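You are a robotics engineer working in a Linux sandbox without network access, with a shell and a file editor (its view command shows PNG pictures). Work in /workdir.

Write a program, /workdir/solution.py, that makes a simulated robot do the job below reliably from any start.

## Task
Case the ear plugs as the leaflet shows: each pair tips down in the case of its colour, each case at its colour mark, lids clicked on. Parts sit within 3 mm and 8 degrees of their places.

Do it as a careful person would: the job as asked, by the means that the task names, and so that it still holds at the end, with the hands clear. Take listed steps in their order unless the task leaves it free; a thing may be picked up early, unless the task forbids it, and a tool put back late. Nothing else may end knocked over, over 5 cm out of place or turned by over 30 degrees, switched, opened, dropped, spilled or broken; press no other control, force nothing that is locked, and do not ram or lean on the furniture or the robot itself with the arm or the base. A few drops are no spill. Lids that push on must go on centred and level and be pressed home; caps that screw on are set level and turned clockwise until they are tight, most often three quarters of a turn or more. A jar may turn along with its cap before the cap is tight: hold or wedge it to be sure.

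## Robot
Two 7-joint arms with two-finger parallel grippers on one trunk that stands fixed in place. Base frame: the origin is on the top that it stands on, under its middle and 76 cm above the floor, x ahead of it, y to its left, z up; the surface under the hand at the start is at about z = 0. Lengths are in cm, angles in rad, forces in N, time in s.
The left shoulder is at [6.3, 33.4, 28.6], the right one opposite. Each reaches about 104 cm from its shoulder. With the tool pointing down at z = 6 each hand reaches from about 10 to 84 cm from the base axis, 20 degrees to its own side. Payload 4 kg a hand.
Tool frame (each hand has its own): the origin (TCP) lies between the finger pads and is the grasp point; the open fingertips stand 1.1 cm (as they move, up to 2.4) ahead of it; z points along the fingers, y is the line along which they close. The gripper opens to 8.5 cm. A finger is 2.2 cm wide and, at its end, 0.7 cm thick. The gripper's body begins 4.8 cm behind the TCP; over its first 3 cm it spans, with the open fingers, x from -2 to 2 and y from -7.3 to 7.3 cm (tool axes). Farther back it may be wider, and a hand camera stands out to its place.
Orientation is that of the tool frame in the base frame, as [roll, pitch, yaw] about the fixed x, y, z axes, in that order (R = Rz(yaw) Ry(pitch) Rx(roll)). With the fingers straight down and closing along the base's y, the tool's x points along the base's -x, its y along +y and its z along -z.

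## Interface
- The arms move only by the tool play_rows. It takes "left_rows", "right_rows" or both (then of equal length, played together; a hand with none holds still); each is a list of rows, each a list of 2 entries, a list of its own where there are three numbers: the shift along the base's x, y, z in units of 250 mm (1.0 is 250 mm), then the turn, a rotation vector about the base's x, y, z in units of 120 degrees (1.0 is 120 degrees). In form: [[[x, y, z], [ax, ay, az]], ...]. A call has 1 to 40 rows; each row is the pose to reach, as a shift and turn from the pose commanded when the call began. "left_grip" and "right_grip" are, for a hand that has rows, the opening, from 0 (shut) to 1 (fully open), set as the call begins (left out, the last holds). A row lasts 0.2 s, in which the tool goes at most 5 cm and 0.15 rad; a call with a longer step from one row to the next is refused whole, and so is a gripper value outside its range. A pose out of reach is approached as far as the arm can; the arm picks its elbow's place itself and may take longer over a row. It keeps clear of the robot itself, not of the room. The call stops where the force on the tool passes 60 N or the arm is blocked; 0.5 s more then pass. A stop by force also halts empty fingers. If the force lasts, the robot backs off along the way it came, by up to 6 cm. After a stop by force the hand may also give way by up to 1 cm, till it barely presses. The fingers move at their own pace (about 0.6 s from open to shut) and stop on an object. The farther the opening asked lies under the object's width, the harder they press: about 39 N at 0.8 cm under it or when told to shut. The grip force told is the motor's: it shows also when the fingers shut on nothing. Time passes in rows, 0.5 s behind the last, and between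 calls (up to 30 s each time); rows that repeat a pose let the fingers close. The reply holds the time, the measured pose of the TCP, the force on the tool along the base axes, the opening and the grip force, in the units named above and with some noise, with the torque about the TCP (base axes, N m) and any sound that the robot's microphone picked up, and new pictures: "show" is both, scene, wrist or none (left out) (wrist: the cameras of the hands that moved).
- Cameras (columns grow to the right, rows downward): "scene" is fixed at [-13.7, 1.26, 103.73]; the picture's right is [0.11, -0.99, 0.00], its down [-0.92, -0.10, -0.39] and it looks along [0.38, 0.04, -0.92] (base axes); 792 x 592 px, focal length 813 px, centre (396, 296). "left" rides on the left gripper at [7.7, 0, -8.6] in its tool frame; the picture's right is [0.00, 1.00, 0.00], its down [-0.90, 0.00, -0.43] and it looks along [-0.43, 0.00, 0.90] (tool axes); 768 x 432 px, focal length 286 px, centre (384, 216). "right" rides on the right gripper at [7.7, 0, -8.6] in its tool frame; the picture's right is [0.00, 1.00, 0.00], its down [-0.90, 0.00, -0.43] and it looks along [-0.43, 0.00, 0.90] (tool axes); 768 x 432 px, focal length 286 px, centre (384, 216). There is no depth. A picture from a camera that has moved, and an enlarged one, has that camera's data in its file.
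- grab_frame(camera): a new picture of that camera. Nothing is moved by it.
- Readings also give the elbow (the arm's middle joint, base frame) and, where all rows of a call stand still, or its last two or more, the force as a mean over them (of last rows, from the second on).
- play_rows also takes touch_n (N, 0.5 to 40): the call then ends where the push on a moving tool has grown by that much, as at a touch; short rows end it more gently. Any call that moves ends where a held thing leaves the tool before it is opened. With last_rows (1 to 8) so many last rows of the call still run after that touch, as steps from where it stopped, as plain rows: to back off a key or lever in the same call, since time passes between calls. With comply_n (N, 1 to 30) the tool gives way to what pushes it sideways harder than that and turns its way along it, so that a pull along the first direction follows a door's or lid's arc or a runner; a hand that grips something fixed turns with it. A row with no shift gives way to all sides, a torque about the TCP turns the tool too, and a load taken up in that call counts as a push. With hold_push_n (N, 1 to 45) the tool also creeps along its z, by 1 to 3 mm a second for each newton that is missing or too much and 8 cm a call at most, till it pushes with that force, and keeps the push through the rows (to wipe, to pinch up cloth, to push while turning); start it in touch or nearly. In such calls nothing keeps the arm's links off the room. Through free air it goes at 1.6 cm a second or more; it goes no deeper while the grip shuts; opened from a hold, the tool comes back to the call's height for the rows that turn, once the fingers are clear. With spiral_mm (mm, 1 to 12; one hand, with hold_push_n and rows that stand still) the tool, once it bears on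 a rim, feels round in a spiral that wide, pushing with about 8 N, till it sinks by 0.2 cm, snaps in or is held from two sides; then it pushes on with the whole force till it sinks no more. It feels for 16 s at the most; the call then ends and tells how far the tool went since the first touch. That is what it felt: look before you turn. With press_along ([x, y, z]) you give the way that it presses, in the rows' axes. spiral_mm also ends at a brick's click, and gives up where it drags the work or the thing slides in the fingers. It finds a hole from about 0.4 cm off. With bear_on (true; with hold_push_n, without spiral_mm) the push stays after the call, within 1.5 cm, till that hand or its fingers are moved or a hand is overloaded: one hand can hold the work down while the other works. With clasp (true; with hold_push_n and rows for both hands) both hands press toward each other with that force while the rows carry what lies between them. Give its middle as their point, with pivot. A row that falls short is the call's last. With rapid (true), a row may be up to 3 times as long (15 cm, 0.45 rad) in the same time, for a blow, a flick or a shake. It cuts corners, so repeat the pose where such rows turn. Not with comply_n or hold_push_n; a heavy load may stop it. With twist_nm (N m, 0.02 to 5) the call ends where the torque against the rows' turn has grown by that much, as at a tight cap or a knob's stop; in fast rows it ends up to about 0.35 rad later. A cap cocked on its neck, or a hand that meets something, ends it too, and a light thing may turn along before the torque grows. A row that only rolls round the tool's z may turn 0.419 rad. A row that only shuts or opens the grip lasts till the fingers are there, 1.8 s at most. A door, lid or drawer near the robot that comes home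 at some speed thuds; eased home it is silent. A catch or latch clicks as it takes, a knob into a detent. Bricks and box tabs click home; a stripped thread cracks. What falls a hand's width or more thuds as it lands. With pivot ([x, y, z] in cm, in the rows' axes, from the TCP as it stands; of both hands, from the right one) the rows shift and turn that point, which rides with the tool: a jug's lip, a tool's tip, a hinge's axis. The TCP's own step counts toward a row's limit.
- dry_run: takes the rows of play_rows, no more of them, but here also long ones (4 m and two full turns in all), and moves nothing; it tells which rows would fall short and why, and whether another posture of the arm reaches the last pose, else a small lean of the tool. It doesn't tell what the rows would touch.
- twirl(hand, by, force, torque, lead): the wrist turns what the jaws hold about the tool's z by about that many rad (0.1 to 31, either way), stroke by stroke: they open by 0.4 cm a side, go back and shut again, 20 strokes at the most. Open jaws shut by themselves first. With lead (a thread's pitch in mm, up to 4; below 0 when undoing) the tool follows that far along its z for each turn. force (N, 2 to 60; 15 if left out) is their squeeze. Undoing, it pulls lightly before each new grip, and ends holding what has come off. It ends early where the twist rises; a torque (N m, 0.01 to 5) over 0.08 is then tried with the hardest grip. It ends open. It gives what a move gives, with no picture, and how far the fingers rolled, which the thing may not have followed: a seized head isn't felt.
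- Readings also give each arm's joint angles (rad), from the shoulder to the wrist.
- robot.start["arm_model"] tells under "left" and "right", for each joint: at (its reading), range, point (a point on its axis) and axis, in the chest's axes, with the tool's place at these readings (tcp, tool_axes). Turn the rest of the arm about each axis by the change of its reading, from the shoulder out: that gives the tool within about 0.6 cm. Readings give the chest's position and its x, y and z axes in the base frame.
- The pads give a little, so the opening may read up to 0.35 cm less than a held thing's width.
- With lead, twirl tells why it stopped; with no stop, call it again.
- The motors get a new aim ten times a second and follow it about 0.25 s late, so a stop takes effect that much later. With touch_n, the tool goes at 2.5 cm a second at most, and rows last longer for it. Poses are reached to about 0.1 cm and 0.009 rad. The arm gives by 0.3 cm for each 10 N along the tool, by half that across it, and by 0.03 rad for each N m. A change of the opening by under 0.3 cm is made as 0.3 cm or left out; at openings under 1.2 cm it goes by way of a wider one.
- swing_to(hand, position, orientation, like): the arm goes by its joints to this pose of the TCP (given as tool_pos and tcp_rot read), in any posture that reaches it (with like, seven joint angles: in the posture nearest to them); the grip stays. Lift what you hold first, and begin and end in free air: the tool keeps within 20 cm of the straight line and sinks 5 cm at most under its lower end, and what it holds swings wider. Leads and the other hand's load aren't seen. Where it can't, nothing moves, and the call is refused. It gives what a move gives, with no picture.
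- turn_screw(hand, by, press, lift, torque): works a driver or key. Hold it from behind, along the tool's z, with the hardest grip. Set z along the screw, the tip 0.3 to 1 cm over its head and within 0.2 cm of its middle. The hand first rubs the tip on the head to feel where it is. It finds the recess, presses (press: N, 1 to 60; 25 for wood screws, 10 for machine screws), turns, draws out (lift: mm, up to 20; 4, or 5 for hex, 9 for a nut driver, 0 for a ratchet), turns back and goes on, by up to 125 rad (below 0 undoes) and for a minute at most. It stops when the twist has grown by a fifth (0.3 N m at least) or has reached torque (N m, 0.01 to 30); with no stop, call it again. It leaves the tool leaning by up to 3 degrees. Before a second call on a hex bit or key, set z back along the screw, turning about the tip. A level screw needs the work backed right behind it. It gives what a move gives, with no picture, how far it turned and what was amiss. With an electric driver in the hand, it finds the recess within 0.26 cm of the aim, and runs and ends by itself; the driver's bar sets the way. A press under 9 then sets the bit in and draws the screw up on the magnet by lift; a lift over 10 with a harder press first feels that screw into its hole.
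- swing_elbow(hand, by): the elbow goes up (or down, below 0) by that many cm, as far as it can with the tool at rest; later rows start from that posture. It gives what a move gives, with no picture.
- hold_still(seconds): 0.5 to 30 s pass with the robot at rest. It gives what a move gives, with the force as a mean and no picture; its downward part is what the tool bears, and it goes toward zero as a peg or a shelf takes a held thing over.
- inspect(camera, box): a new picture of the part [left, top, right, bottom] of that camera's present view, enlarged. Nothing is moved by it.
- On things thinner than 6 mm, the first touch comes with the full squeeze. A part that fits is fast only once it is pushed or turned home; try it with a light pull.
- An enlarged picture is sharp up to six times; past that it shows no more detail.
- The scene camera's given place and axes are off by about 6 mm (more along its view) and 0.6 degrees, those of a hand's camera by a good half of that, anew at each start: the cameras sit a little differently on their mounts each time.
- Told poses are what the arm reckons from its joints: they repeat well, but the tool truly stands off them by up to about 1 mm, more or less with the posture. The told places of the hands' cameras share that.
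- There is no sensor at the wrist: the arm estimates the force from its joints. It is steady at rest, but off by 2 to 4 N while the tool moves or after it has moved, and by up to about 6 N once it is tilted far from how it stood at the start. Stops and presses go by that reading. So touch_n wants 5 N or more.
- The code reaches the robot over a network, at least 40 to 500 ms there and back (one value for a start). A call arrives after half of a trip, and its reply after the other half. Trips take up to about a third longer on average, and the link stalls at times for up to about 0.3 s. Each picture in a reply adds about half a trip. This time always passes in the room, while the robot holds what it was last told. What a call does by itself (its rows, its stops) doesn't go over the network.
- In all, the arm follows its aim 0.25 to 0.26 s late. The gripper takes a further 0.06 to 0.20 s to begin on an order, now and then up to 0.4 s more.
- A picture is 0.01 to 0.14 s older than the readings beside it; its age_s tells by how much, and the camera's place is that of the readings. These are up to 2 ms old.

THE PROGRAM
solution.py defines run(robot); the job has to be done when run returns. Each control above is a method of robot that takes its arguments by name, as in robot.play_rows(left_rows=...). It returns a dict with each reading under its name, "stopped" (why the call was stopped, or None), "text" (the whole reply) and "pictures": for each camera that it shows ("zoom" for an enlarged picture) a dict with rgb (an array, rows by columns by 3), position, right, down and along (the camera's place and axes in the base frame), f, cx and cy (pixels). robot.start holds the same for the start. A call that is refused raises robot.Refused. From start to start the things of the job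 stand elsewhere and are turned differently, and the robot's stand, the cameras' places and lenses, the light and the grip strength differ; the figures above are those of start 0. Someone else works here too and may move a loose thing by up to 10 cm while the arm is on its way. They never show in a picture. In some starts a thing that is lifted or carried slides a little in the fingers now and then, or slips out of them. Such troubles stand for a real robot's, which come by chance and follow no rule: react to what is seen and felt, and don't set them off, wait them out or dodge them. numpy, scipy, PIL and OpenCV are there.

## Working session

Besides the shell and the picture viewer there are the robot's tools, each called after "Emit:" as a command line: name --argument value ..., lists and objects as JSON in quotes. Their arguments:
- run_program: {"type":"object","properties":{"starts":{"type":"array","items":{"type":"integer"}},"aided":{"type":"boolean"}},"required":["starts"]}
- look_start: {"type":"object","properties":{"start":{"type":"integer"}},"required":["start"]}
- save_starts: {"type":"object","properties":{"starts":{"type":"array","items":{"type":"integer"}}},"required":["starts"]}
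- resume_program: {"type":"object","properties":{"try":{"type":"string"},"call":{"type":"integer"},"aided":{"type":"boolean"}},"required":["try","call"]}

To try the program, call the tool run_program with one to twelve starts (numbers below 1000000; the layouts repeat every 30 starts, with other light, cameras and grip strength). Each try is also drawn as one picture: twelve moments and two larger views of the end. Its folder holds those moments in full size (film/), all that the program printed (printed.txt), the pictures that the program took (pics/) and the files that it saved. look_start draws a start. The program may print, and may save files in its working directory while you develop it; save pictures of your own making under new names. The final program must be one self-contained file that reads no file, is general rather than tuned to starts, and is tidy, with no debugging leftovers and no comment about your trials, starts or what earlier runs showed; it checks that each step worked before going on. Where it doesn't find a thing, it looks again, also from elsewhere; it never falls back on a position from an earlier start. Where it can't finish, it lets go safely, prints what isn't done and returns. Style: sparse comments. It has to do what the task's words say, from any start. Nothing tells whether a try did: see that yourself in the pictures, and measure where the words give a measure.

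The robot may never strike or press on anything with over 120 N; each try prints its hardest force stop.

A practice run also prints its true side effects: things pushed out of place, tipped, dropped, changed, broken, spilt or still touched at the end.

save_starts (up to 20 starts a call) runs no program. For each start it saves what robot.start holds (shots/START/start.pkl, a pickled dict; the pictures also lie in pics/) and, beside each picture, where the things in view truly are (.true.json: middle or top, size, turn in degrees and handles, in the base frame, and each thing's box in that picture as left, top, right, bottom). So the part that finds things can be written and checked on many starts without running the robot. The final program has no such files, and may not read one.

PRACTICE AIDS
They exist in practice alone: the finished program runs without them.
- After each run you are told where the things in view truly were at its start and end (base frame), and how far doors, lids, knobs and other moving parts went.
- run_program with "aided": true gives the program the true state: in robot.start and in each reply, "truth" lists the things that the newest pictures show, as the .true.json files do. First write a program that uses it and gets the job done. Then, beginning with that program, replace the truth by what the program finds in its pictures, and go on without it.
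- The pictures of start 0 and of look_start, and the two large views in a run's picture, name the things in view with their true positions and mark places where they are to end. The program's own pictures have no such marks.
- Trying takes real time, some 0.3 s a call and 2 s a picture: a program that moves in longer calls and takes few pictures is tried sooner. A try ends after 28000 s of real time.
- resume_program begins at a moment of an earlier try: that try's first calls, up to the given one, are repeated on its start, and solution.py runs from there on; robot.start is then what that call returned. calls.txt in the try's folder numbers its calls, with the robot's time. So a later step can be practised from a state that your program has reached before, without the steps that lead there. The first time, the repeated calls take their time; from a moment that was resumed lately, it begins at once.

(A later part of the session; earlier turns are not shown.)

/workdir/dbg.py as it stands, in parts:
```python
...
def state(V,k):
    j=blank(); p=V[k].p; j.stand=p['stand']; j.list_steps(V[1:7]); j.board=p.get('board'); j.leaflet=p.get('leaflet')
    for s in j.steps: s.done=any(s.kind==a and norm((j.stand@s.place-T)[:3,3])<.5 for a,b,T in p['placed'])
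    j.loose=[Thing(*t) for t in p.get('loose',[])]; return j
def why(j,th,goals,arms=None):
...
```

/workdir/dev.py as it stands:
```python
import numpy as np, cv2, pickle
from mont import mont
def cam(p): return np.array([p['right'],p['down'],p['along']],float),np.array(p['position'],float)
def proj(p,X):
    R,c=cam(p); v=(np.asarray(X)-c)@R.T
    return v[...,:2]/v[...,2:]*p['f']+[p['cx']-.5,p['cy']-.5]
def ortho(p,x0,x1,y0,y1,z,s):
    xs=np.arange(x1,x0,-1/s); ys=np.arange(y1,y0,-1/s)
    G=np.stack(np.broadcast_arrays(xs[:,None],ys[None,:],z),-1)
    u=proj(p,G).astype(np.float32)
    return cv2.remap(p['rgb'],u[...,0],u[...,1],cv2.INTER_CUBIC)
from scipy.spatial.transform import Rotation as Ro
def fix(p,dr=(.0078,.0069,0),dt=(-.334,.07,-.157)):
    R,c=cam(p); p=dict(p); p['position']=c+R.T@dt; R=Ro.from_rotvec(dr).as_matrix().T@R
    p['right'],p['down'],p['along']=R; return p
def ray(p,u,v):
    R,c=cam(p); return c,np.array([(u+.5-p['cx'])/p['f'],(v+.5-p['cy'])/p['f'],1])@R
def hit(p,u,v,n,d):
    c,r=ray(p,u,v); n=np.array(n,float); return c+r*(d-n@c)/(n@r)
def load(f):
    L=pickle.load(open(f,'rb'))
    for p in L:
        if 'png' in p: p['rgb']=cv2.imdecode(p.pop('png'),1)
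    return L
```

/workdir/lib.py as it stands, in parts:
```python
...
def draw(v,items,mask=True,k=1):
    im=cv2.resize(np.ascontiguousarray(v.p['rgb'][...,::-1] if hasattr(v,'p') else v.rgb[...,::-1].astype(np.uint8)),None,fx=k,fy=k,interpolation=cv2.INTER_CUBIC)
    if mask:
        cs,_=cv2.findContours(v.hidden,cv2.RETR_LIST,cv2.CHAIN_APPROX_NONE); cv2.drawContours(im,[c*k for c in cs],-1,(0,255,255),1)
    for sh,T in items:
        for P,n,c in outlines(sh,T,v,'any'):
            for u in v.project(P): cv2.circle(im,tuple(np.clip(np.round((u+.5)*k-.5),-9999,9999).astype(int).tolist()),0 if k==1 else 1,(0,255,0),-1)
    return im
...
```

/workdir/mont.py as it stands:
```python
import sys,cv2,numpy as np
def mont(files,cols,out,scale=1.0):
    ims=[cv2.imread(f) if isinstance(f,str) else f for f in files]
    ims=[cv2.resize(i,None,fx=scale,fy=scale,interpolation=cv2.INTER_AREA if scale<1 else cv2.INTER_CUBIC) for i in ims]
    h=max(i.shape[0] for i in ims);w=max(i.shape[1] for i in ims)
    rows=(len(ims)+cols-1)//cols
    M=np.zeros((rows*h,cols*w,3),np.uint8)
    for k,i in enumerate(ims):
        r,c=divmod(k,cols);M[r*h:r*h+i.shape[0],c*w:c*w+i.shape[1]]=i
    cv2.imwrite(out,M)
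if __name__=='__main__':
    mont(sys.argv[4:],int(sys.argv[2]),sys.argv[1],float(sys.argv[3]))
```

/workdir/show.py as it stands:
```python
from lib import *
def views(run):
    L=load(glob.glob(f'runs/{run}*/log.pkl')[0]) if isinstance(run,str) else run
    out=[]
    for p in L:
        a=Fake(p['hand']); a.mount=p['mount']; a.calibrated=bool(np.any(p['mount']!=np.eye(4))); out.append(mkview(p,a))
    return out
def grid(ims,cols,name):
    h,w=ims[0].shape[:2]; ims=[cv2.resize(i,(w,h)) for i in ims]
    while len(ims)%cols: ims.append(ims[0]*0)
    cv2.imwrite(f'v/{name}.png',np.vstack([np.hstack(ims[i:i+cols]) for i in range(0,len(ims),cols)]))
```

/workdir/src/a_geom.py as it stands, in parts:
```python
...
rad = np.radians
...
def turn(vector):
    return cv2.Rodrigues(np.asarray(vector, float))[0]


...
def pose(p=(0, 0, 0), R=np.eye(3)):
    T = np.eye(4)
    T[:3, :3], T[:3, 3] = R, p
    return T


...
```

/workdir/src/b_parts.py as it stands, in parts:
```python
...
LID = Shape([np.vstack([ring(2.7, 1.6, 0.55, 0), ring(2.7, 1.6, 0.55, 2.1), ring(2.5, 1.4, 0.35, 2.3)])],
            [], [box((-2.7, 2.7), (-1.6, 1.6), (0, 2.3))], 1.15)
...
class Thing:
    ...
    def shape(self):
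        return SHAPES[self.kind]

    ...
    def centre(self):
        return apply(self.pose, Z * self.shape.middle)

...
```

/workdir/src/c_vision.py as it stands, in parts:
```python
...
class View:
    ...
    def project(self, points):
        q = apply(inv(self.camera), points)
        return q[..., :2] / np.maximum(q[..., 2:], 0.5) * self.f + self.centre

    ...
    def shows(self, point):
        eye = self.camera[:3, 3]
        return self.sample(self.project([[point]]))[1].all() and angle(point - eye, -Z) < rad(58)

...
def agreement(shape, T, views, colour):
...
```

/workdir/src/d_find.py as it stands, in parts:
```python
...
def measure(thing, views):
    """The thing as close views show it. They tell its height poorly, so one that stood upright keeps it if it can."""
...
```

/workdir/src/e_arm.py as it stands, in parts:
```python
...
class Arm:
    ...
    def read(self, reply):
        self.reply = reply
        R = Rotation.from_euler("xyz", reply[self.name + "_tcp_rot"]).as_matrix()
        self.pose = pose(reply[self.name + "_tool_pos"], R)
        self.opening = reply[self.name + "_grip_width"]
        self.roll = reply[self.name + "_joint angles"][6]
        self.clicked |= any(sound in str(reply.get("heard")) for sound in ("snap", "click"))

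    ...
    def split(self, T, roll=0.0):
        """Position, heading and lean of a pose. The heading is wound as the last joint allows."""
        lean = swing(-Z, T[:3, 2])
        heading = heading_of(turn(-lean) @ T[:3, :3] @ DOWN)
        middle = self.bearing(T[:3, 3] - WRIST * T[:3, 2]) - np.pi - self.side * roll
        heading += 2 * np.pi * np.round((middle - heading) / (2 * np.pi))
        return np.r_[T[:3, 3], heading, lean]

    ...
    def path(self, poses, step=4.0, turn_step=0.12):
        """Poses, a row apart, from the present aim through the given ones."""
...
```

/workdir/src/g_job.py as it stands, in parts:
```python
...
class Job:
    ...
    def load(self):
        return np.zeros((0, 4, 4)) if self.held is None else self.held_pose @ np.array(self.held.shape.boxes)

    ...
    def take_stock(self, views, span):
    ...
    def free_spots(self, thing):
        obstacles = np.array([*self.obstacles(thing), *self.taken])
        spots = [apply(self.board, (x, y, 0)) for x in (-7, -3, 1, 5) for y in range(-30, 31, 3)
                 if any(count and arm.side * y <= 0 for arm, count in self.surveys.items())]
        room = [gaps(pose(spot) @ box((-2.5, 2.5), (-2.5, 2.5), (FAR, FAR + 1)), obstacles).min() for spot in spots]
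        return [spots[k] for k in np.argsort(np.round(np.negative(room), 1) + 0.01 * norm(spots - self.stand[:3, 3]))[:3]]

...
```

View /workdir/runs/032_start41/film.png

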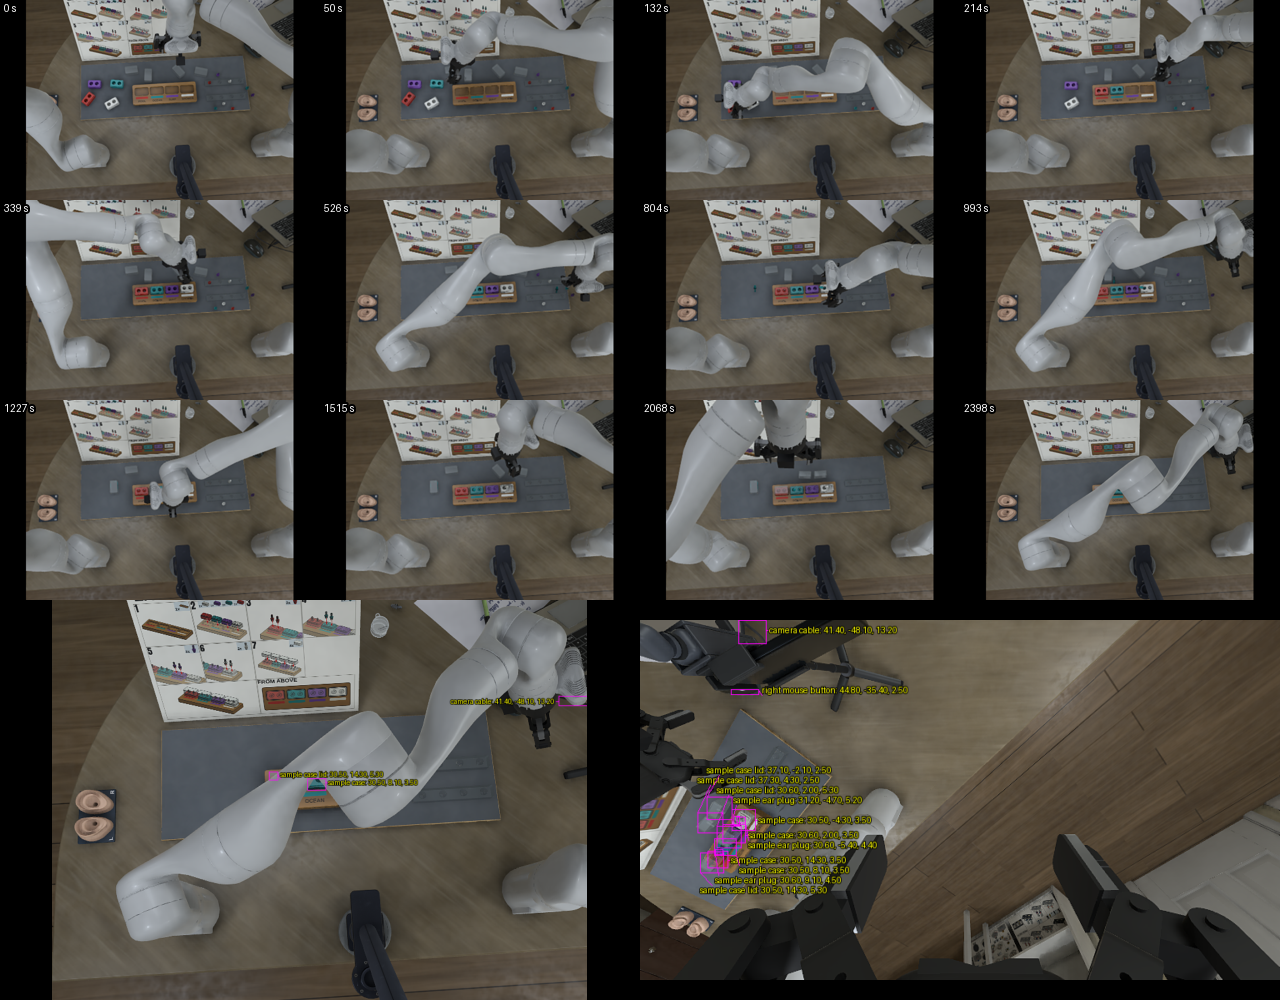

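```bash
cd /workdir && awk -F'[][ ]' '$2>=985 && $2<=1060' runs/032_start41/out.txt | cut -c1-170; python3 - <<'EOF'
from lib import *
T=pickle.load(open('runs/032_start41/trace.pkl','rb'))
for t in T:
    if 1005<=t[0]<=1030: print(t[0],t[1],t[2],t[4],list(t[5]))
EOF
grep -l "leant" runs/0[23]*/out.txt; grep -h "leant" runs/0[23]*/out.txt | cut -c1-150 | head
```

```text
[985 1196s]   lower short 0.00 off [-0.01 -0.03] stand [29.3   4.95]
[985 1196s]   home True 0.00 off [-0.01 -0.03]
[988 1198s]   sits True [-0.09  0.08] teal plug [30.5  6.9  4.4] tilt 0 sc 0.77 | err [-0.  0.  0.] ttilt 0 dyaw 0.0
[988 1198s] == purple plug
[991 1198s]   plan right direct cost 0.9 open 2.0 at [ 36.1 -18.2   2.4] head -180>-90 lean 0>0
[997 1216s]   seen purple plug [ 36.04 -17.97   2.4 ] tilt 0 sc 0.96 | err [ 0.04 -0.07 -0.  ] ttilt 0 dyaw 0.0
[1001 1221s]   shut 0.48 [-0.5, -1.2, 0.9]
[1006 1227s]   held purple plug [22.83  2.95  8.16] tilt 0 sc 0.37 | err [0.03 0.05 0.06] ttilt 0 dyaw 0.0 moved [-0.01 -0.    0.05] w 0.48
[1007 1227s]   stand [-0.05  0.  ] 0.95
[1010 1233s]   lower short -0.02 off [-0.03  0.02] stand [29.3   4.95]
[1010 1233s]   home True -0.02 off [-0.03  0.02]
[1013 1236s]   sits True [0.05 0.03] purple plug [30.5  3.   4.4] tilt 0 sc 0.90 | err [-0.  0.  0.] ttilt 0 dyaw 0.0
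[1013 1236s] == purple plug
[1016 1236s]   plan right direct cost 2.0 open 2.0 at [ 26.7 -31.7   1.5] head -45>-90 lean 20>20
[1019 1250s]     . play_rows [[-0.7, -0.9, -1.6]] ['the right forearm leant on something, up to 5 N']
[1021 1251s]     . play_rows [[-0.1, -2.9, -2.0]] ['the right forearm leant on something, up to 29 N']
[1022 1251s]   seen purple plug [ 26.61 -31.5    1.5 ] tilt 0 sc 0.92 | err [ 0.01 -0.   -0.  ] ttilt 0 dyaw 0.0
[1026 1257s]   shut 0.52 [0.3, -2.5, -0.3]
[1031 1262s]   held purple plug [22.75  0.77  8.55] tilt 0 sc 0.72 | err [-0.05  0.07  0.05] ttilt 1 dyaw 0.0 moved [-0.   -0.    0.11] w 0.52
[1032 1262s]   stand [-0.07  0.06] 0.94
[1035 1269s]   lower short -0.01 off [-0.02  0.01] stand [29.3   4.95]
[1035 1269s]   home True -0.01 off [-0.02  0.01]
[1038 1271s]   sits True [ 0.04 -0.03] purple plug [30.5   0.7   4.41] tilt 0 sc 0.93 | err [-0.    0.    0.01] ttilt 0 dyaw 0.0
[1038 1271s] == white plug
[1046 1312s]   plan left direct cost 5.6 open 2.0 at [ 23.6 -19.1   2.4] head -360>-270 lean 30>30
[1052 1320s]   seen white plug [ 23.39 -19.03   2.4 ] tilt 0 sc 0.94 | err [-0.11 -0.13 -0.  ] ttilt 0 dyaw 0.0
[1056 1326s]   shut 0.52 [-0.8, -1.2, 1.2]
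1005 move travel {'left_tool_pos': [5.83, 64.49, 50.99], 'right_tool_pos': [22.84, 2.96, 10.87]} ['right_rows']
1008 move lower {'left_tool_pos': [5.83, 64.48, 50.99], 'right_tool_pos': [30.56, 3.0, 10.85]} ['right_rows']
1009 lower g {'left_tool_pos': [5.83, 64.49, 50.99], 'right_tool_pos': [30.5, 3.06, 8.37]} ['right_rows']
1010 lower g {'left_tool_pos': [5.83, 64.48, 50.99], 'right_tool_pos': [30.48, 3.04, 7.34]} ['right_rows']
1011 g let_go {'left_tool_pos': [5.83, 64.49, 50.99], 'right_tool_pos': [30.49, 3.04, 7.34]} ['right_rows']
1012 move let_go {'left_tool_pos': [5.83, 64.49, 50.99], 'right_tool_pos': [30.46, 3.02, 11.43]} ['right_rows']
1019 move travel {'left_tool_pos': [5.83, 64.49, 50.98], 'right_tool_pos': [29.73, -34.79, 11.14]} ['right_rows']
1021 move line_up {'left_tool_pos': [5.83, 64.49, 50.98], 'right_tool_pos': [27.25, -32.32, 7.7]} ['right_rows']
1024 move take {'left_tool_pos': [5.84, 64.49, 50.99], 'right_tool_pos': [27.11, -32.1, 7.12]} ['right_rows']
1025 take carry_out {'left_tool_pos': [5.83, 64.49, 50.99], 'right_tool_pos': [27.12, -32.13, 4.18]} ['right_rows']
1026 g take {'left_tool_pos': [5.83, 64.49, 50.99], 'right_tool_pos': [27.13, -32.14, 4.19]} ['right_rows']
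1027 move take {'left_tool_pos': [5.83, 64.48, 50.99], 'right_tool_pos': [27.09, -32.16, 7.7]} ['right_rows']
1030 move travel {'left_tool_pos': [5.82, 64.49, 50.99], 'right_tool_pos': [22.77, -0.06, 11.13]} ['right_rows']
runs/032_start41/out.txt
[1019 1250s]     . play_rows [[-0.7, -0.9, -1.6]] ['the right forearm leant on something, up to 5 N']
[1021 1251s]     . play_rows [[-0.1, -2.9, -2.0]] ['the right forearm leant on something, up to 29 N']
```

```bash
cd /workdir && sed -n '/== teal case/,/== purple case/p' runs/032_start46/out.txt | cut -c1-150; sed -n '/== teal plug/,/== purple plug/p' runs/032_start46/out.txt | grep -E "lower|home|sits|FAIL|INJ|==" | cut -c1-150 | head -40
```

```text
[76 91s] == teal case
[79 91s]   plan right direct cost 0.8 open 4.7 at [34.7 24.6  2.1] head -98>-90 lean 0>0
[85 96s]   seen teal case [34.7  24.59  2.08] tilt 0 sc 0.94 | err [-0.    0.09 -0.02] ttilt 0 dyaw -0.1
[89 102s]   shut 3.18 [0.3, 0.0, 4.0]
[92 107s]   INJECT at [30.9  9.7  8.6]
[94 109s]   shut 0.0 [0.0, -1.8, 2.2]
[94 109s]   FAIL injected w 0.0
[119 138s] cal right [29.27  5.06  3.1 ] 0.88 [-0.36 -0.13  0.27] [-0.007 -0.004 -0.003]
[122 141s]   FAIL the teal case lodged on the pocket's rim w 3.01
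[146 169s] cal right [29.28  5.04  3.1 ] 0.87 [-0.36 -0.13  0.27] [-0.007 -0.004 -0.003]
[149 173s]   sits True [-0.13  0.56] teal case [30.5   8.01  3.55] tilt 0 sc 0.73 | err [ 0.1  -0.79 -0.75] ttilt 0 dyaw 4.0
[149 173s] == purple case
[540 627s] == teal plug
[557 652s]   INJECT at [ 20.  -10.   10.4]
[559 655s]   FAIL injected w 0.0
[608 712s]   lower short 2.01 off [ 0.   -0.06] stand [29.23  4.97]
[608 712s]   home False 2.01 off [ 0.   -0.06]
[616 721s]   lower short 2.04 off [ 0.03 -0.07] stand [29.23  4.97]
[616 721s]   home False 2.04 off [ 0.03 -0.07]
[624 729s]   lower short 2.03 off [0.08 0.03] stand [29.23  4.97]
[624 729s]   home False 2.03 off [0.08 0.03]
[625 730s]   FAIL the teal plug doesn't go home w 0.53
[631 739s]   lower short -0.13 off [ 0.03 -0.01] stand [29.23  4.97]
[678 798s]   lower short 2.17 off [ 0.04 -0.01] stand [29.22  4.98]
[678 798s]   home False 2.17 off [ 0.04 -0.01]
[686 806s]   lower short 2.12 off [-0.07 -0.03] stand [29.22  4.98]
[686 806s]   home False 2.12 off [-0.07 -0.03]
[695 817s]   lower short 0.38 off [ 0.01 -0.05] stand [29.22  4.98]
[695 817s]   home True 0.38 off [ 0.01 -0.05]
[698 819s]   sits True [-0.03  0.14] teal plug [30.42  9.22  4.4 ] tilt 0 sc 0.84 | err [-0.08  0.02 -0.6 ] ttilt 9 dyaw 0.0
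[698 819s] == teal plug
[713 840s]   INJECT at [ 30.5 -23.7  10.3]
[715 842s]   FAIL injected w 0.0
[760 894s]   lower short 0.05 off [0.04 0.01] stand [29.22  4.98]
[861 1005s] == purple plug
[962 1129s] == teal plug
[991 1157s]   lower short -0.11 off [-0.03  0.05] stand [29.22  4.98]
[1013 1180s]   lower short -0.07 off [ 0.03 -0.04] stand [29.22  4.98]
[1035 1202s]   lower short -0.05 off [ 0.03 -0.05] stand [29.22  4.98]
[1117 1295s] == red lid
[1154 1336s]   INJECT at [39.4 19.2 10. ]
[1156 1339s]   FAIL injected w 0.0
[1228 1430s]   INJECT at [31.  14.7 10. ]
[1230 1433s]   FAIL injected w 0.0
[1281 1491s]   lower short 0.01 off [-0.01  0.04] stand [29.28  5.05]
[1281 1491s]   home True 0.01 off [-0.01  0.04]
[1288 1504s] == purple lid
[1310 1531s]   lower short 0.25 off [0.01 0.04] stand [29.28  5.05]
[1312 1534s]   home True 0.03 off [0.04 0.03]
[1319 1546s] == white lid
[1342 1575s]   lower short 0.32 off [-0.02 -0.03] stand [29.28  5.05]
[1344 1578s]   home True 0.06 off [0.03 0.05]
```

```bash
cd /workdir && sed -n '/== white plug/,/== red lid/p' runs/032_start33/out.txt | grep -E "plan|seen white|FAIL|INJ|==" | cut -c1-140 | sed -n '1,22p'; echo ...; sed -n '/== teal lid/,$p' runs/032_start33/out.txt | grep -vE "stand \[|shut" | cut -c1-140 | head -40; grep -h "sits True .* case" runs/0[23]*/out.txt | sed -E 's/.*sits True \[ *([^ ]+) +([^] ]+) *\].* sc ([0-9.]+).*/\1 \2 \3/' | awk '{d=sqrt($1*$1+$2*$2); printf "%.2f %s\n", d, $3}' | sort -n | tail -8
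```

```text
[397 423s] == white plug
[400 423s]   plan left direct cost 1.2 open 2.0 at [ 36.5 -30.8   2.4] head -270>-270 lean 10>10
[406 433s]   seen white plug [ 36.53 -30.84   2.4 ] tilt 0 sc 0.95 | err [-0.07 -0.14  0.  ] ttilt 0 dyaw 0.0
[422 450s] == white plug
[425 450s]   plan left direct cost 1.7 open 2.0 at [ 26.2 -28.3   2.6] head -270>-270 lean 0>0
[431 457s]   seen white plug [ 26.23 -28.34   2.6 ] tilt 0 sc 0.84 | err [-0.07 -0.14 -0.  ] ttilt 0 dyaw 0.0
[438 464s]   INJECT at [ 27.  -26.1  10.4]
[440 466s]   FAIL injected w 0.0
[640 695s]   FAIL the white plug can't be got at w 8.53
[819 926s]   plan right ASIDE cost 1.5 open 2.7 at [ 47.1 -46.2   2.3] head -92>-90 lean 0>0
[823 931s]   seen white plug [ 46.94 -45.66   4.26] tilt 26 sc 0.37 | err [ 19.94 -19.76  -0.04] ttilt 0 dyaw 0.0
[823 931s]   FAIL the white plug isn't where it seemed to be w 2.73
[947 1083s]   FAIL the white plug can't be got at w 8.49
[1123 1308s]   FAIL no white plug is in sight w 8.49
[1125 1312s] == white plug
[1274 1497s]   FAIL the white plug can't be got at w 8.53
[1387 1631s]   FAIL the white plug can't be got at w 8.49
[1502 1764s]   plan left direct cost 2.8 open 2.0 at [ 46.6 -46.3   2.6] head -271>-270 lean 48>0
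[1506 1776s]   seen white plug [ 46.28 -46.32   1.82] tilt 174 sc 0.51 | err [ 19.28 -20.42  -2.48] ttilt 0 dyaw 0.0
[1506 1776s]   FAIL the white plug isn't where it seemed to be w 2.05
[1625 1909s]   FAIL the white plug can't be got at w 8.49
[1743 2064s]   FAIL the white plug can't be got at w 8.49
...
[2665 3210s] == teal lid
[2668 3210s]   plan right direct cost 1.2 open 4.7 at [40.3 -9.5  2. ] head -267>-270 lean 0>0
[2675 3219s]   seen clear lid [40.2  -9.42  2.05] tilt 0 sc 0.98 | err [-0.1  -0.02 -0.05] ttilt 0 dyaw -0.1
[2682 3228s]   INJECT at [30.8 -2.2 10. ]
[2684 3230s]   FAIL injected w 0.0
[2713 3253s] stock cl0.83 cl0.82 cl0.62 wp0.49 leaflet [17.2 13.7]
[2716 3253s]   plan right direct cost 3.6 open 4.7 at [31.5 -2.5  5.4] head -93>-90 lean 5>10
[2722 3266s]   seen clear lid [31.29 -2.46  5.76] tilt 58 sc 0.55 | err [-0.31  0.04  0.36] ttilt 34 dyaw -0.2
[2722 3266s]   replan
[2725 3266s]   plan right ASIDE cost 0.3 open 4.7 at [ 43.1 -17.1   2.1] head -208>-180 lean 0>0
[2731 3274s]   seen clear lid [ 43.13 -17.11   2.14] tilt 0 sc 0.88 | err [-0.07 -0.01  0.04] ttilt 0 dyaw 0.0
[2739 3284s]   held clear lid [33.35 15.88  5.71] tilt 0 sc 0.97 | err [-0.05 -0.02  0.11] ttilt 1 dyaw -0.0 moved [-0.   -0.07  0.08] w 3.1
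[2747 3292s]   plan right ASIDE cost 0.3 open 6.9 at [33.4 15.9  2.1] head -90>-90 lean 0>0
[2753 3299s]   seen clear lid [33.28 16.01  2.1 ] tilt 0 sc 0.99 | err [-0.12 -0.09 -0.  ] ttilt 0 dyaw 0.1
[2761 3307s]   held clear lid [33.31 15.98  5.63] tilt 0 sc 1.00 | err [-0.09 -0.02  0.03] ttilt 0 dyaw 0.1 moved [-0.01  0.    0.09] w 5.39
[2769 3314s]   plan right ASIDE cost 0.3 open 6.9 at [33.4 15.9  2.1] head -90>-90 lean 0>0
[2775 3318s]   seen clear lid [33.31 15.96  2.1 ] tilt 0 sc 0.94 | err [-0.09 -0.04 -0.  ] ttilt 0 dyaw 0.1
[2783 3326s]   held clear lid [33.38 15.95  5.59] tilt 0 sc 1.00 | err [-0.12 -0.05  0.09] ttilt 0 dyaw 0.1 moved [-0.02  0.    0.06] w 5.39
[2791 3334s]   plan right ASIDE cost 0.3 open 6.9 at [33.4 15.9  2.1] head -90>-90 lean 0>0
[2797 3339s]   seen clear lid [33.34 15.9   2.1 ] tilt 0 sc 0.93 | err [-0.06 -0.1  -0.  ] ttilt 0 dyaw -0.0
[2805 3347s]   held clear lid [33.32 15.93  5.75] tilt 0 sc 1.00 | err [-0.08  0.03  0.15] ttilt 0 dyaw 0.1 moved [-0.03 -0.    0.14] w 5.39
[2813 3354s]   plan right ASIDE cost 0.3 open 6.9 at [33.4 15.9  2.1] head -90>-90 lean 0>0
[2819 3358s]   seen clear lid [33.37 15.93  2.1 ] tilt 0 sc 0.93 | err [-0.13 -0.07 -0.  ] ttilt 0 dyaw 0.1
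[2827 3366s]   held clear lid [33.41 15.93  5.68] tilt 0 sc 0.99 | err [-0.09 -0.07  0.08] ttilt 0 dyaw 0.1 moved [-0.01  0.    0.06] w 5.39
[2835 3374s]   plan right ASIDE cost 0.3 open 6.9 at [33.4 15.9  2.1] head -90>-90 lean 0>0
[2841 3379s]   seen clear lid [33.34 15.91  2.1 ] tilt 0 sc 0.93 | err [-0.16 -0.09 -0.  ] ttilt 0 dyaw 0.2
[2849 3387s]   held clear lid [33.33 15.97  5.65] tilt 0 sc 0.93 | err [-0.07 -0.13  0.05] ttilt 0 dyaw 0.1 moved [-0.    0.    0.02] w 5.39
[2857 3394s]   plan right ASIDE cost 0.3 open 6.9 at [33.4 15.9  2.1] head -90>-90 lean 0>0
[2863 3399s]   seen clear lid [33.35 15.96  2.1 ] tilt 0 sc 0.94 | err [-0.15 -0.04 -0.  ] ttilt 0 dyaw 0.2
[2871 3407s]   held clear lid [33.37 15.96  5.68] tilt 0 sc 1.00 | err [-0.13 -0.04  0.08] ttilt 0 dyaw 0.1 moved [-0.    0.    0.08] w 5.39
[2879 3414s]   plan right ASIDE cost 0.3 open 6.9 at [33.4 15.9  2.1] head -90>-90 lean 0>0
[2885 3419s]   seen clear lid [33.34 15.9   2.1 ] tilt 0 sc 0.93 | err [-0.16 -0.1  -0.  ] ttilt 0 dyaw 0.2
[2893 3427s]   held clear lid [33.37 15.87  5.55] tilt 0 sc 0.98 | err [-0.13 -0.13  0.05] ttilt 0 dyaw 0.1 moved [-0.01  0.   -0.  ] w 5.39
[2901 3434s]   plan right ASIDE cost 0.3 open 6.9 at [33.4 15.9  2.1] head -90>-90 lean 0>0
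[2907 3438s]   seen clear lid [33.37 16.02  2.1 ] tilt 0 sc 0.93 | err [-0.13 -0.08 -0.  ] ttilt 0 dyaw 0.4
[2915 3446s]   held clear lid [33.35 15.96  5.64] tilt 0 sc 0.96 | err [-0.05 -0.04  0.04] ttilt 1 dyaw 0.1 moved [0.   0.   0.02] w 5.39
[2923 3454s]   plan right ASIDE cost 0.3 open 6.9 at [33.4 15.9  2.1] head -90>-90 lean 0>0
[2929 3458s]   seen clear lid [33.35 15.98  2.1 ] tilt 0 sc 0.93 | err [-0.15 -0.02 -0.  ] ttilt 0 dyaw 0.1
[2937 3466s]   held clear lid [33.34 15.94  5.63] tilt 0 sc 0.99 | err [-0.16 -0.06  0.03] ttilt 0 dyaw 0.0 moved [-0.02  0.    0.03] w 5.39
[2942 3474s] == purple lid
0.22 0.87
0.22 0.89
0.25 0.85
0.25 0.88
0.25 0.92
0.29 0.91
0.33 0.94
0.57 0.73
```

```bash
cd /workdir && cat > t18.py <<'EOF'
import glob,pickle,re,numpy as np,os
n=0;tot=0
for d in sorted(glob.glob('runs/0*_start*')):
    if not os.path.exists(d+'/trace.pkl'): continue
    T=pickle.load(open(d+'/trace.pkl','rb')); tot+=1
    out=open(d+'/out.txt').read().split('\n')
    for k,t in enumerate(T):
        if t[-1] and 'left the tool' in str(t[-1]):
            h=list(t[5])[0].split('_')[0]+'_tool_pos'
            step=[l for l in out if '==' in l and int(l[1:].split()[0])<=t[0]][-1].split('== ')[1]
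            cal=[l for l in out if '] cal ' in l][0]; s=np.array(re.findall(r'\[ *([-\d.]+) +([-\d.]+) +3.1',cal)[0],float)
            print(d[5:],step,t[1],t[2],str(t[-1])[11:17],'from',(np.array(T[k-1][4][h][:2])-s).round(0),'at',(np.array(t[4][h][:2])-s).round(0),t[4][h][2])
print(tot)
EOF
python3 t18.py; grep -h "slipped out" runs/0*/printed.txt | sort | uniq -c
```

```text
027_start1 purple plug move take row 4  from [  6. -24.] at [  6. -24.] 8.76
027_start1 purple plug move travel row 7  from [  6. -24.] at [  2. -16.] 9.93
027_start2 purple plug move take row 4  from [  7. -24.] at [  7. -24.] 8.66
028_start12 red plug move travel row 5  from [ -7. -28.] at [ -4. -20.] 9.6
028_start12 red plug move travel row 17 from [  0. -20.] at [ 7. 10.] 10.95
028_start12 red plug move travel row 12 from [ -6. -25.] at [-7.  3.] 10.71
029_start10 white plug move take row 4  from [  4. -27.] at [  3. -27.] 9.16
029_start16 purple plug move travel row 6  from [  1. -36.] at [ -2. -22.] 9.96
029_start20 white plug move travel row 8  from [ -3. -23.] at [ -7. -10.] 11.02
031_start16 white lid move take row 4  from [ 4. 21.] at [ 4. 21.] 7.26
39
      1 teal plug: the teal plug slipped out
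```

```bash
cd /workdir && sed -n '/== teal plug/,/== purple plug/p' runs/032_start41/out.txt | grep -E "plan|seen teal|FAIL|INJ|==|sits|stock" | cut -c1-150 | sed -n '1,42p'; sed -n '/== red lid/,$p' runs/032_start41/out.txt | grep -E "plan|FAIL|INJ|==|stock" | cut -c1-130 | head -24
```

```text
[414 470s] == teal plug
[417 470s]   plan left direct cost 0.8 open 2.0 at [ 21.9 -15.6   2.4] head -270>-270 lean 0>0
[423 478s]   seen teal plug [ 21.84 -15.64   2.4 ] tilt 0 sc 0.98 | err [ 0.04 -0.24 -0.  ] ttilt 0 dyaw 0.0
[430 488s]   INJECT at [ 30.9 -26.   10.4]
[432 490s]   FAIL injected w 0.0
[460 513s] stock pp0.98 cl0.98 tp0.90 cl0.89 tp0.88 wp0.87 cl0.86 wp0.85 pp0.82 cl0.60 leaflet [17.  13.7]
[463 513s]   plan left direct cost 0.9 open 2.0 at [ 29.6 -29.6   2.4] head -360>-270 lean 0>0
[469 525s]   seen teal plug [ 29.45 -29.47   2.4 ] tilt 0 sc 0.97 | err [-0.05 -0.17 -0.  ] ttilt 0 dyaw 0.0
[476 536s]   INJECT at [30.3 -0.7 10.4]
[478 538s]   FAIL injected w 0.0
[506 562s] stock pp0.98 cl0.94 pp0.89 wp0.89 tp0.88 cl0.87 cl0.85 wp0.85 tp0.84 cl0.60 leaflet [17.  13.7]
[509 562s]   plan left ASIDE cost 1.9 open 2.7 at [ 29.4 -25.5   1.5] head -177>-180 lean 0>0
[515 579s]   seen teal plug [ 29.36 -25.35   1.5 ] tilt 80 sc 0.84 | err [ 0.16 -0.15 -0.  ] ttilt 79 dyaw 0.0
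[531 600s]   plan left ASIDE cost 1.0 open 2.7 at [33.5 25.7  1.6] head -180>-180 lean 0>0
[537 608s]   seen teal plug [33.61 25.63  1.5 ] tilt 80 sc 0.82 | err [ 0.21 -0.07  0.  ] ttilt 79 dyaw 0.0
[581 675s]   plan right direct cost 5.3 open 2.0 at [33.5 25.7  1.6] head -0>-90 lean 30>50
[587 684s]   seen teal plug [33.29 25.75  1.5 ] tilt 80 sc 0.95 | err [ 0.09 -0.05 -0.  ] ttilt 79 dyaw 0.0
[594 693s]   INJECT at [31.2 25.4 10.3]
[596 695s]   FAIL injected w 0.0
[624 720s] stock pp0.98 pp0.89 wp0.89 cl0.85 wp0.85 cl0.83 cl0.81 cl0.63 tp0.60 tp0.59 leaflet [17.1 13.6]
[627 720s]   plan right ASIDE cost 1.3 open 2.7 at [30.6 -2.4  5.2] head -95>-90 lean 0>0
[633 731s]   seen teal plug [30.65 -2.45  5.01] tilt 114 sc 0.90 | err [ 0.05 -0.05 -0.09] ttilt 114 dyaw 0.0
[633 731s]   replan
[633 731s]   FAIL the teal plug can't be got at w 2.77
[665 774s] stock pp0.99 cl0.91 pp0.90 wp0.86 cl0.84 wp0.84 tp0.83 cl0.77 cl0.63 leaflet [17.  13.7]
[696 818s] stock pp0.99 pp0.90 cl0.89 wp0.86 wp0.84 cl0.81 cl0.77 tp0.65 tp0.64 cl0.58 leaflet [17.1 13.6]
[699 818s]   plan right ASIDE cost 0.9 open 2.7 at [32.9 25.4  1.5] head -178>-180 lean 0>0
[705 831s]   seen teal plug [32.94 25.35  1.5 ] tilt 80 sc 0.80 | err [ 0.04 -0.05 -0.  ] ttilt 79 dyaw 0.0
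[721 848s]   plan right direct cost 4.0 open 2.0 at [33.5 25.7  1.6] head -180>-225 lean 30>50
[727 855s]   seen teal plug [33.51 25.63  1.5 ] tilt 80 sc 0.77 | err [ 0.11 -0.07 -0.  ] ttilt 79 dyaw 0.0
[734 865s]   INJECT at [31.8  9.6 10.3]
[736 868s]   FAIL injected w 0.0
[763 896s]   sits False [-0.02  0.13] teal plug [30.52  9.17  4.4 ] tilt 0 sc 0.52 | err [ 0.02 -3.93  0.  ] ttilt 0 dyaw 0.0
[785 913s]   seen teal plug [30.63 -2.38  5.09] tilt 117 sc 0.48 | err [ 0.03  0.02 -0.01] ttilt 114 dyaw 0.0
[785 913s] stock pp0.99 cl0.93 pp0.90 wp0.86 wp0.84 cl0.83 cl0.77 cl0.60 tp0.58 leaflet [17.1 13.6]
[834 979s] stock pp0.99 cl0.92 pp0.90 tp0.86 cl0.85 wp0.85 tp0.81 wp0.80 cl0.78 cl0.60 leaflet [17.  13.8]
[837 979s]   plan left ASIDE cost 5.0 open 4.7 at [37.8 11.5  1.5] head -186>-180 lean 17>20
[843 1000s]   replan
[867 1027s]   sits False [-0.06 -0.3 ] teal plug [30.59  9.07  4.4 ] tilt 0 sc 0.58 | err [ 0.09 -4.03 -0.  ] ttilt 0 dyaw 0.0
[870 1027s]   plan left ASIDE cost 2.0 open 4.7 at [37.7 11.2  2.1] head -185>-180 lean 0>0
[913 1088s]   sits False [-0.07 -0.3 ] teal plug [30.61  9.08  4.4 ] tilt 0 sc 0.55 | err [ 0.11 -4.02 -0.  ] ttilt 0 dyaw 0.0
[944 1142s]   plan right ASIDE cost 2.5 open 2.7 at [35.6  8.7  1.5] head -6>0 lean 0>0
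[1403 1761s] == red lid
[1428 1788s]   plan left direct cost 1.3 open 4.7 at [38.8 -1.7  2.1] head -323>-270 lean 0>0
[1441 1804s]   INJECT at [34.5  6.7 10. ]
[1443 1807s]   FAIL injected w 0.0
[1499 1877s] stock cl0.78 cl0.64 cl0.64 cl0.59 leaflet [17.1 13.6]
[1502 1877s]   plan right direct cost 1.2 open 4.7 at [ 37.9 -11.2   2.1] head -106>-90 lean 0>0
[1515 1897s]   INJECT at [34.9 -0.8 10. ]
[1517 1900s]   FAIL injected w 0.0
[1547 1939s] stock cl0.71 cl0.64 cl0.64 cl0.59 leaflet [17.  13.7]
[1550 1939s]   plan left direct cost 1.2 open 4.7 at [40.3 18.1  2.1] head -266>-270 lean 0>0
[1578 1982s] == purple lid
[1578 1982s]   FAIL the clear lid can't be got at w 0.0
[1605 2002s] stock cl0.70 cl0.64 leaflet [17.  13.7]
[1636 2045s] stock cl0.64 cl0.61 cl0.53 leaflet [17.1 13.6]
[1636 2045s]   FAIL the clear lid can't be got at w 8.51
[1668 2090s] stock cl0.68 cl0.66 leaflet [17.  13.7]
[1696 2131s] stock cl0.70 cl0.66 cl0.65 leaflet [17.1 13.6]
[1699 2131s]   plan right direct cost 1.3 open 4.7 at [33.3 25.7  2.1] head -180>-90 lean 0>0
[1727 2175s] == white lid
[1727 2175s]   FAIL the clear lid can't be got at w 0.0
[1759 2216s] stock cl0.75 leaflet [17.  13.7]
[1790 2259s] stock cl0.68 cl0.61 leaflet [17.1 13.6]
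[1790 2259s]   FAIL the clear lid can't be got at w 8.51
[1822 2303s] stock cl0.71 cl0.67 leaflet [17.  13.7]
```

```bash
cd /workdir && sed -n '/^\[944 /,/== purple plug/p' runs/032_start41/out.txt | grep -vE "stand \[" | cut -c1-150 | head -24; cat > t9.py <<'EOF'
from dbg import *
def crop(v,things,c,k=3,r=150):
    k=k if v.p['rgb'].shape[1]==768 and v.p['f']<400 else 1
    u=v.project([c])[0].astype(int); im=draw(v,[(t.shape,t.pose) for t in things],False,k)
    im=cv2.copyMakeBorder(im,r,r,r,r,0); return im[u[1]*k:u[1]*k+2*r,u[0]*k:u[0]*k+2*r]
L=load('runs/032_start41/log.pkl'); V=views(L)
ims=[]
ks=[i for i,p in enumerate(L) if 627<p['call']<=633]
j=state(V,ks[-1]+1); j.surveys={a:1 for a in j.arms}
th=measure(Thing(*L[ks[-1]]['thing']),[V[k] for k in ks]); print(th.centre,th.pose[:3,2]); j.loose.append(th)
why(j,th,partial(j.spare_goals,th,j.free_spots(th)))
ims+=[crop(V[k],[th],th.centre) for k in ks]
ks=[i for i,p in enumerate(L) if 736<p['call']<=763 and p['name']=='sits']; ims+=[crop(V[k],[],(30.5,9.2,5)) for k in ks]
ks=[i for i,p in enumerate(L) if 1605<p['call']<=1636 and p['name']=='survey']
j=state(V,ks[0]); j.surveys={a:1 for a in j.arms}; j.last_seen['clear lid']=np.array([35,0,5]); j.loose=[]
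arm=[a for a in j.arms if a.name==L[ks[0]]['hand']][0]
j.take_stock([V[k] for k in ks],np.sort(j.stand[1,3]+arm.side*np.array([14,-52])))
for t in j.loose: print(t.name,t.centre.round(1),round(np.degrees(t.tilt)),t.pose[:3,2].round(2),round(t.score,2))
vs=[V[k] for k in ks if V[k].shows(np.array([37.2,1,2.5]))]
ims+=[crop(v,j.loose,(37.2,1,2.5),2) for v in vs][:5]
for yy,c in ((85,(37.3,4.3,2.5)),(92,(37.1,-2.1,2.5))):
  for s in (1,-1):
    R=turn(Z*rad(yy))@turn(X*s*np.pi/2); th=Thing('lid','clear',pose(c-R[:,2]*1.15,R)); print(R[:,2].round(1),agreement(LID,th.pose,vs,'clear'))
    j.loose=[th]; why(j,th,partial(j.spare_goals,th,j.free_spots(th)))
grid(ims,4,'s8')
EOF
python3 t9.py | cut -c1-260
```

```text
[944 1142s]   plan right ASIDE cost 2.5 open 2.7 at [35.6  8.7  1.5] head -6>0 lean 0>0
[950 1150s]   seen teal plug [35.47  8.94  1.5 ] tilt 80 sc 0.75 | err [-0.03 -0.06 -0.  ] ttilt 79 dyaw 0.0
[954 1156s]   shut 1.0 [-0.2, -1.4, 0.2]
[958 1160s]   held teal plug [25.32 25.78  4.86] tilt 80 sc 0.49 | err [-0.08 -0.02 -0.24] ttilt 78 dyaw 0.0 moved [ 0.   -0.02 -0.16] w 1.0
[963 1169s] == teal plug
[966 1169s]   plan right direct cost 4.2 open 2.0 at [25.3 25.8  1.6] head 0>-45 lean 30>50
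[972 1175s]   seen teal plug [25.24 25.75  1.5 ] tilt 80 sc 0.86 | err [-0.06 -0.05 -0.  ] ttilt 79 dyaw 0.0
[976 1181s]   shut 0.52 [-0.4, -3.0, 0.6]
[981 1189s]   held teal plug [36.03  6.92  8.58] tilt 0 sc 0.58 | err [-0.07  0.02 -0.02] ttilt 1 dyaw 0.0 moved [-0.01 -0.01  0.15] w 0.52
[982 1189s]   stand unseen 0.29
[985 1196s]   home True 0.00 off [-0.01 -0.03]
[988 1198s]   sits True [-0.09  0.08] teal plug [30.5  6.9  4.4] tilt 0 sc 0.77 | err [-0.  0.  0.] ttilt 0 dyaw 0.0
[988 1198s] == purple plug
[30.64523173 -2.45134524  5.00704507] [-0.10037169 -0.91006023 -0.40213916]
teal plug [30.6 -2.5  5. ] 114 {'pick39/0': 251, 'pick39/1': 251, 'pick37/0': 45, 'pick37/1': 43, 'pick15/17': 10, 'pick28/17': 10, 'pick17/17': 8, 'pick16/17': 5, 'pick44/14': 5, 'pick43/17': 4, 'pick32/17': 4, 'pick38/0': 4, 'pick24/17': 4, 'pick38/1': 3, 'p
clear lid [37.1 -2.2  2.4] 90 [-1.   -0.03  0.01] 0.64
clear lid [37.2  4.2  2.4] 90 [-1.    0.09  0.  ] 0.61
clear lid [33.3 25.7  2.1] 0 [-0. -0.  1.] 0.53
[ 1.  -0.1  0. ] 0.7336453016020011
clear lid [37.3  4.3  2.5] 90 {'nogoal': 18, 'pick41/16': 4, 'pick41/13': 3, 'pick41/17': 1}
[-1.   0.1  0. ] 0.5604344159779443
clear lid [37.3  4.3  2.5] 90 {'nogoal': 18, 'pick9/16': 4, 'ok': 3, 'place': 1}
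[1. 0. 0.] 0.7821266438738186
clear lid [37.1 -2.1  2.5] 90 {'nogoal': 18, 'pick41/15': 4, 'pick41/16': 2, 'pick41/13': 1, 'pick41/17': 1}
[-1. -0.  0.] 0.7077277053619954
clear lid [37.1 -2.1  2.5] 90 {'nogoal': 18, 'pick9/13': 4, 'ok': 3, 'place': 1}
```

View /workdir/v/s8.png

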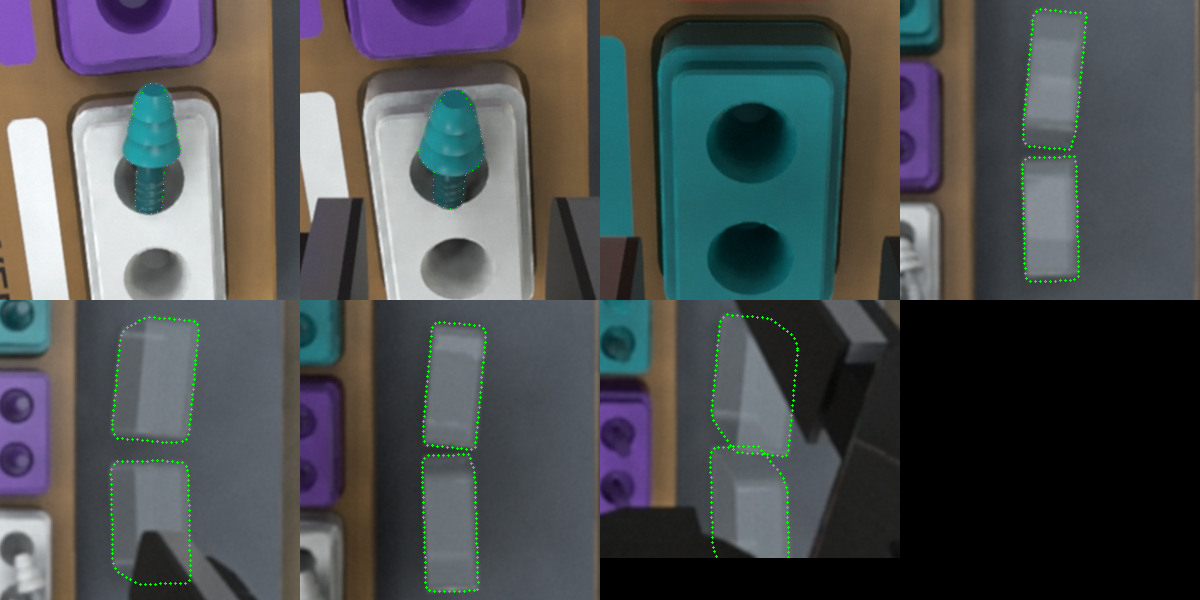

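```bash
cd /workdir && awk -F'[][ ]' '$2>=1038 && $2<=1403' runs/032_start41/out.txt | grep -E "plan|seen teal|held teal|FAIL|INJ|==|sits|lower" | cut -c1-150 | head -40
```

```text
[1038 1271s]   sits True [ 0.04 -0.03] purple plug [30.5   0.7   4.41] tilt 0 sc 0.93 | err [-0.    0.    0.01] ttilt 0 dyaw 0.0
[1038 1271s] == white plug
[1046 1312s]   plan left direct cost 5.6 open 2.0 at [ 23.6 -19.1   2.4] head -360>-270 lean 30>30
[1065 1340s]   lower short 0.30 off [ 0.03 -0.19] stand [29.4   4.84]
[1068 1343s]   sits True [-0.01 -0.19] white plug [30.56 -3.32  4.4 ] tilt 0 sc 0.68 | err [ 0.06 -0.82 -0.6 ] ttilt 156 dyaw 0.0
[1068 1343s] == white plug
[1071 1343s]   plan left direct cost 1.9 open 2.0 at [ 32.8 -22.7   2.6] head -270>-270 lean 0>0
[1090 1369s]   lower short 0.00 off [ 0.03 -0.04] stand [29.4   4.84]
[1093 1372s]   sits True [ 0.04 -0.08] white plug [30.56 -5.62  4.4 ] tilt 0 sc 0.87 | err [ 0.06 -0.22 -0.  ] ttilt 0 dyaw 0.0
[1093 1372s] == teal plug
[1093 1372s]   FAIL the teal plug can't be got at w 1.48
[1120 1396s]   FAIL the teal plug can't be got at w 8.51
[1150 1422s]   plan left direct cost 5.9 open 2.0 at [30.6 -2.7  5. ] head -287>-90 lean 52>30
[1156 1436s]   seen teal plug [30.65 -2.68  5.12] tilt 10 sc 0.88 | err [ 0.15 -0.18  0.12] ttilt 157 dyaw 0.0
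[1166 1453s]   held teal plug [22.9   9.09  8.06] tilt 0 sc 0.21 | err [-0.1  -0.01  0.06] ttilt 169 dyaw 0.0 moved [ 0.   -0.   -0.06] w 0.78
[1170 1460s]   lower short 0.07 off [-0.03 -0.03] stand [29.4   4.84]
[1173 1462s]   sits False [0.07 0.09] teal plug [30.61  9.08  4.4 ] tilt 0 sc 0.35 | err [ 0.01  0.08 -0.1 ] ttilt 176 dyaw 0.0
[1173 1462s]   FAIL the teal plug doesn't sit right w 1.81
[1199 1488s]   sits False [-0.   -0.32] teal plug [30.6   9.09  4.4 ] tilt 0 sc 0.63 | err [-0.    0.09 -0.1 ] ttilt 176 dyaw 0.0
[1401 1758s]   FAIL no teal plug is in sight w 8.51
[1403 1761s] == red lid
```

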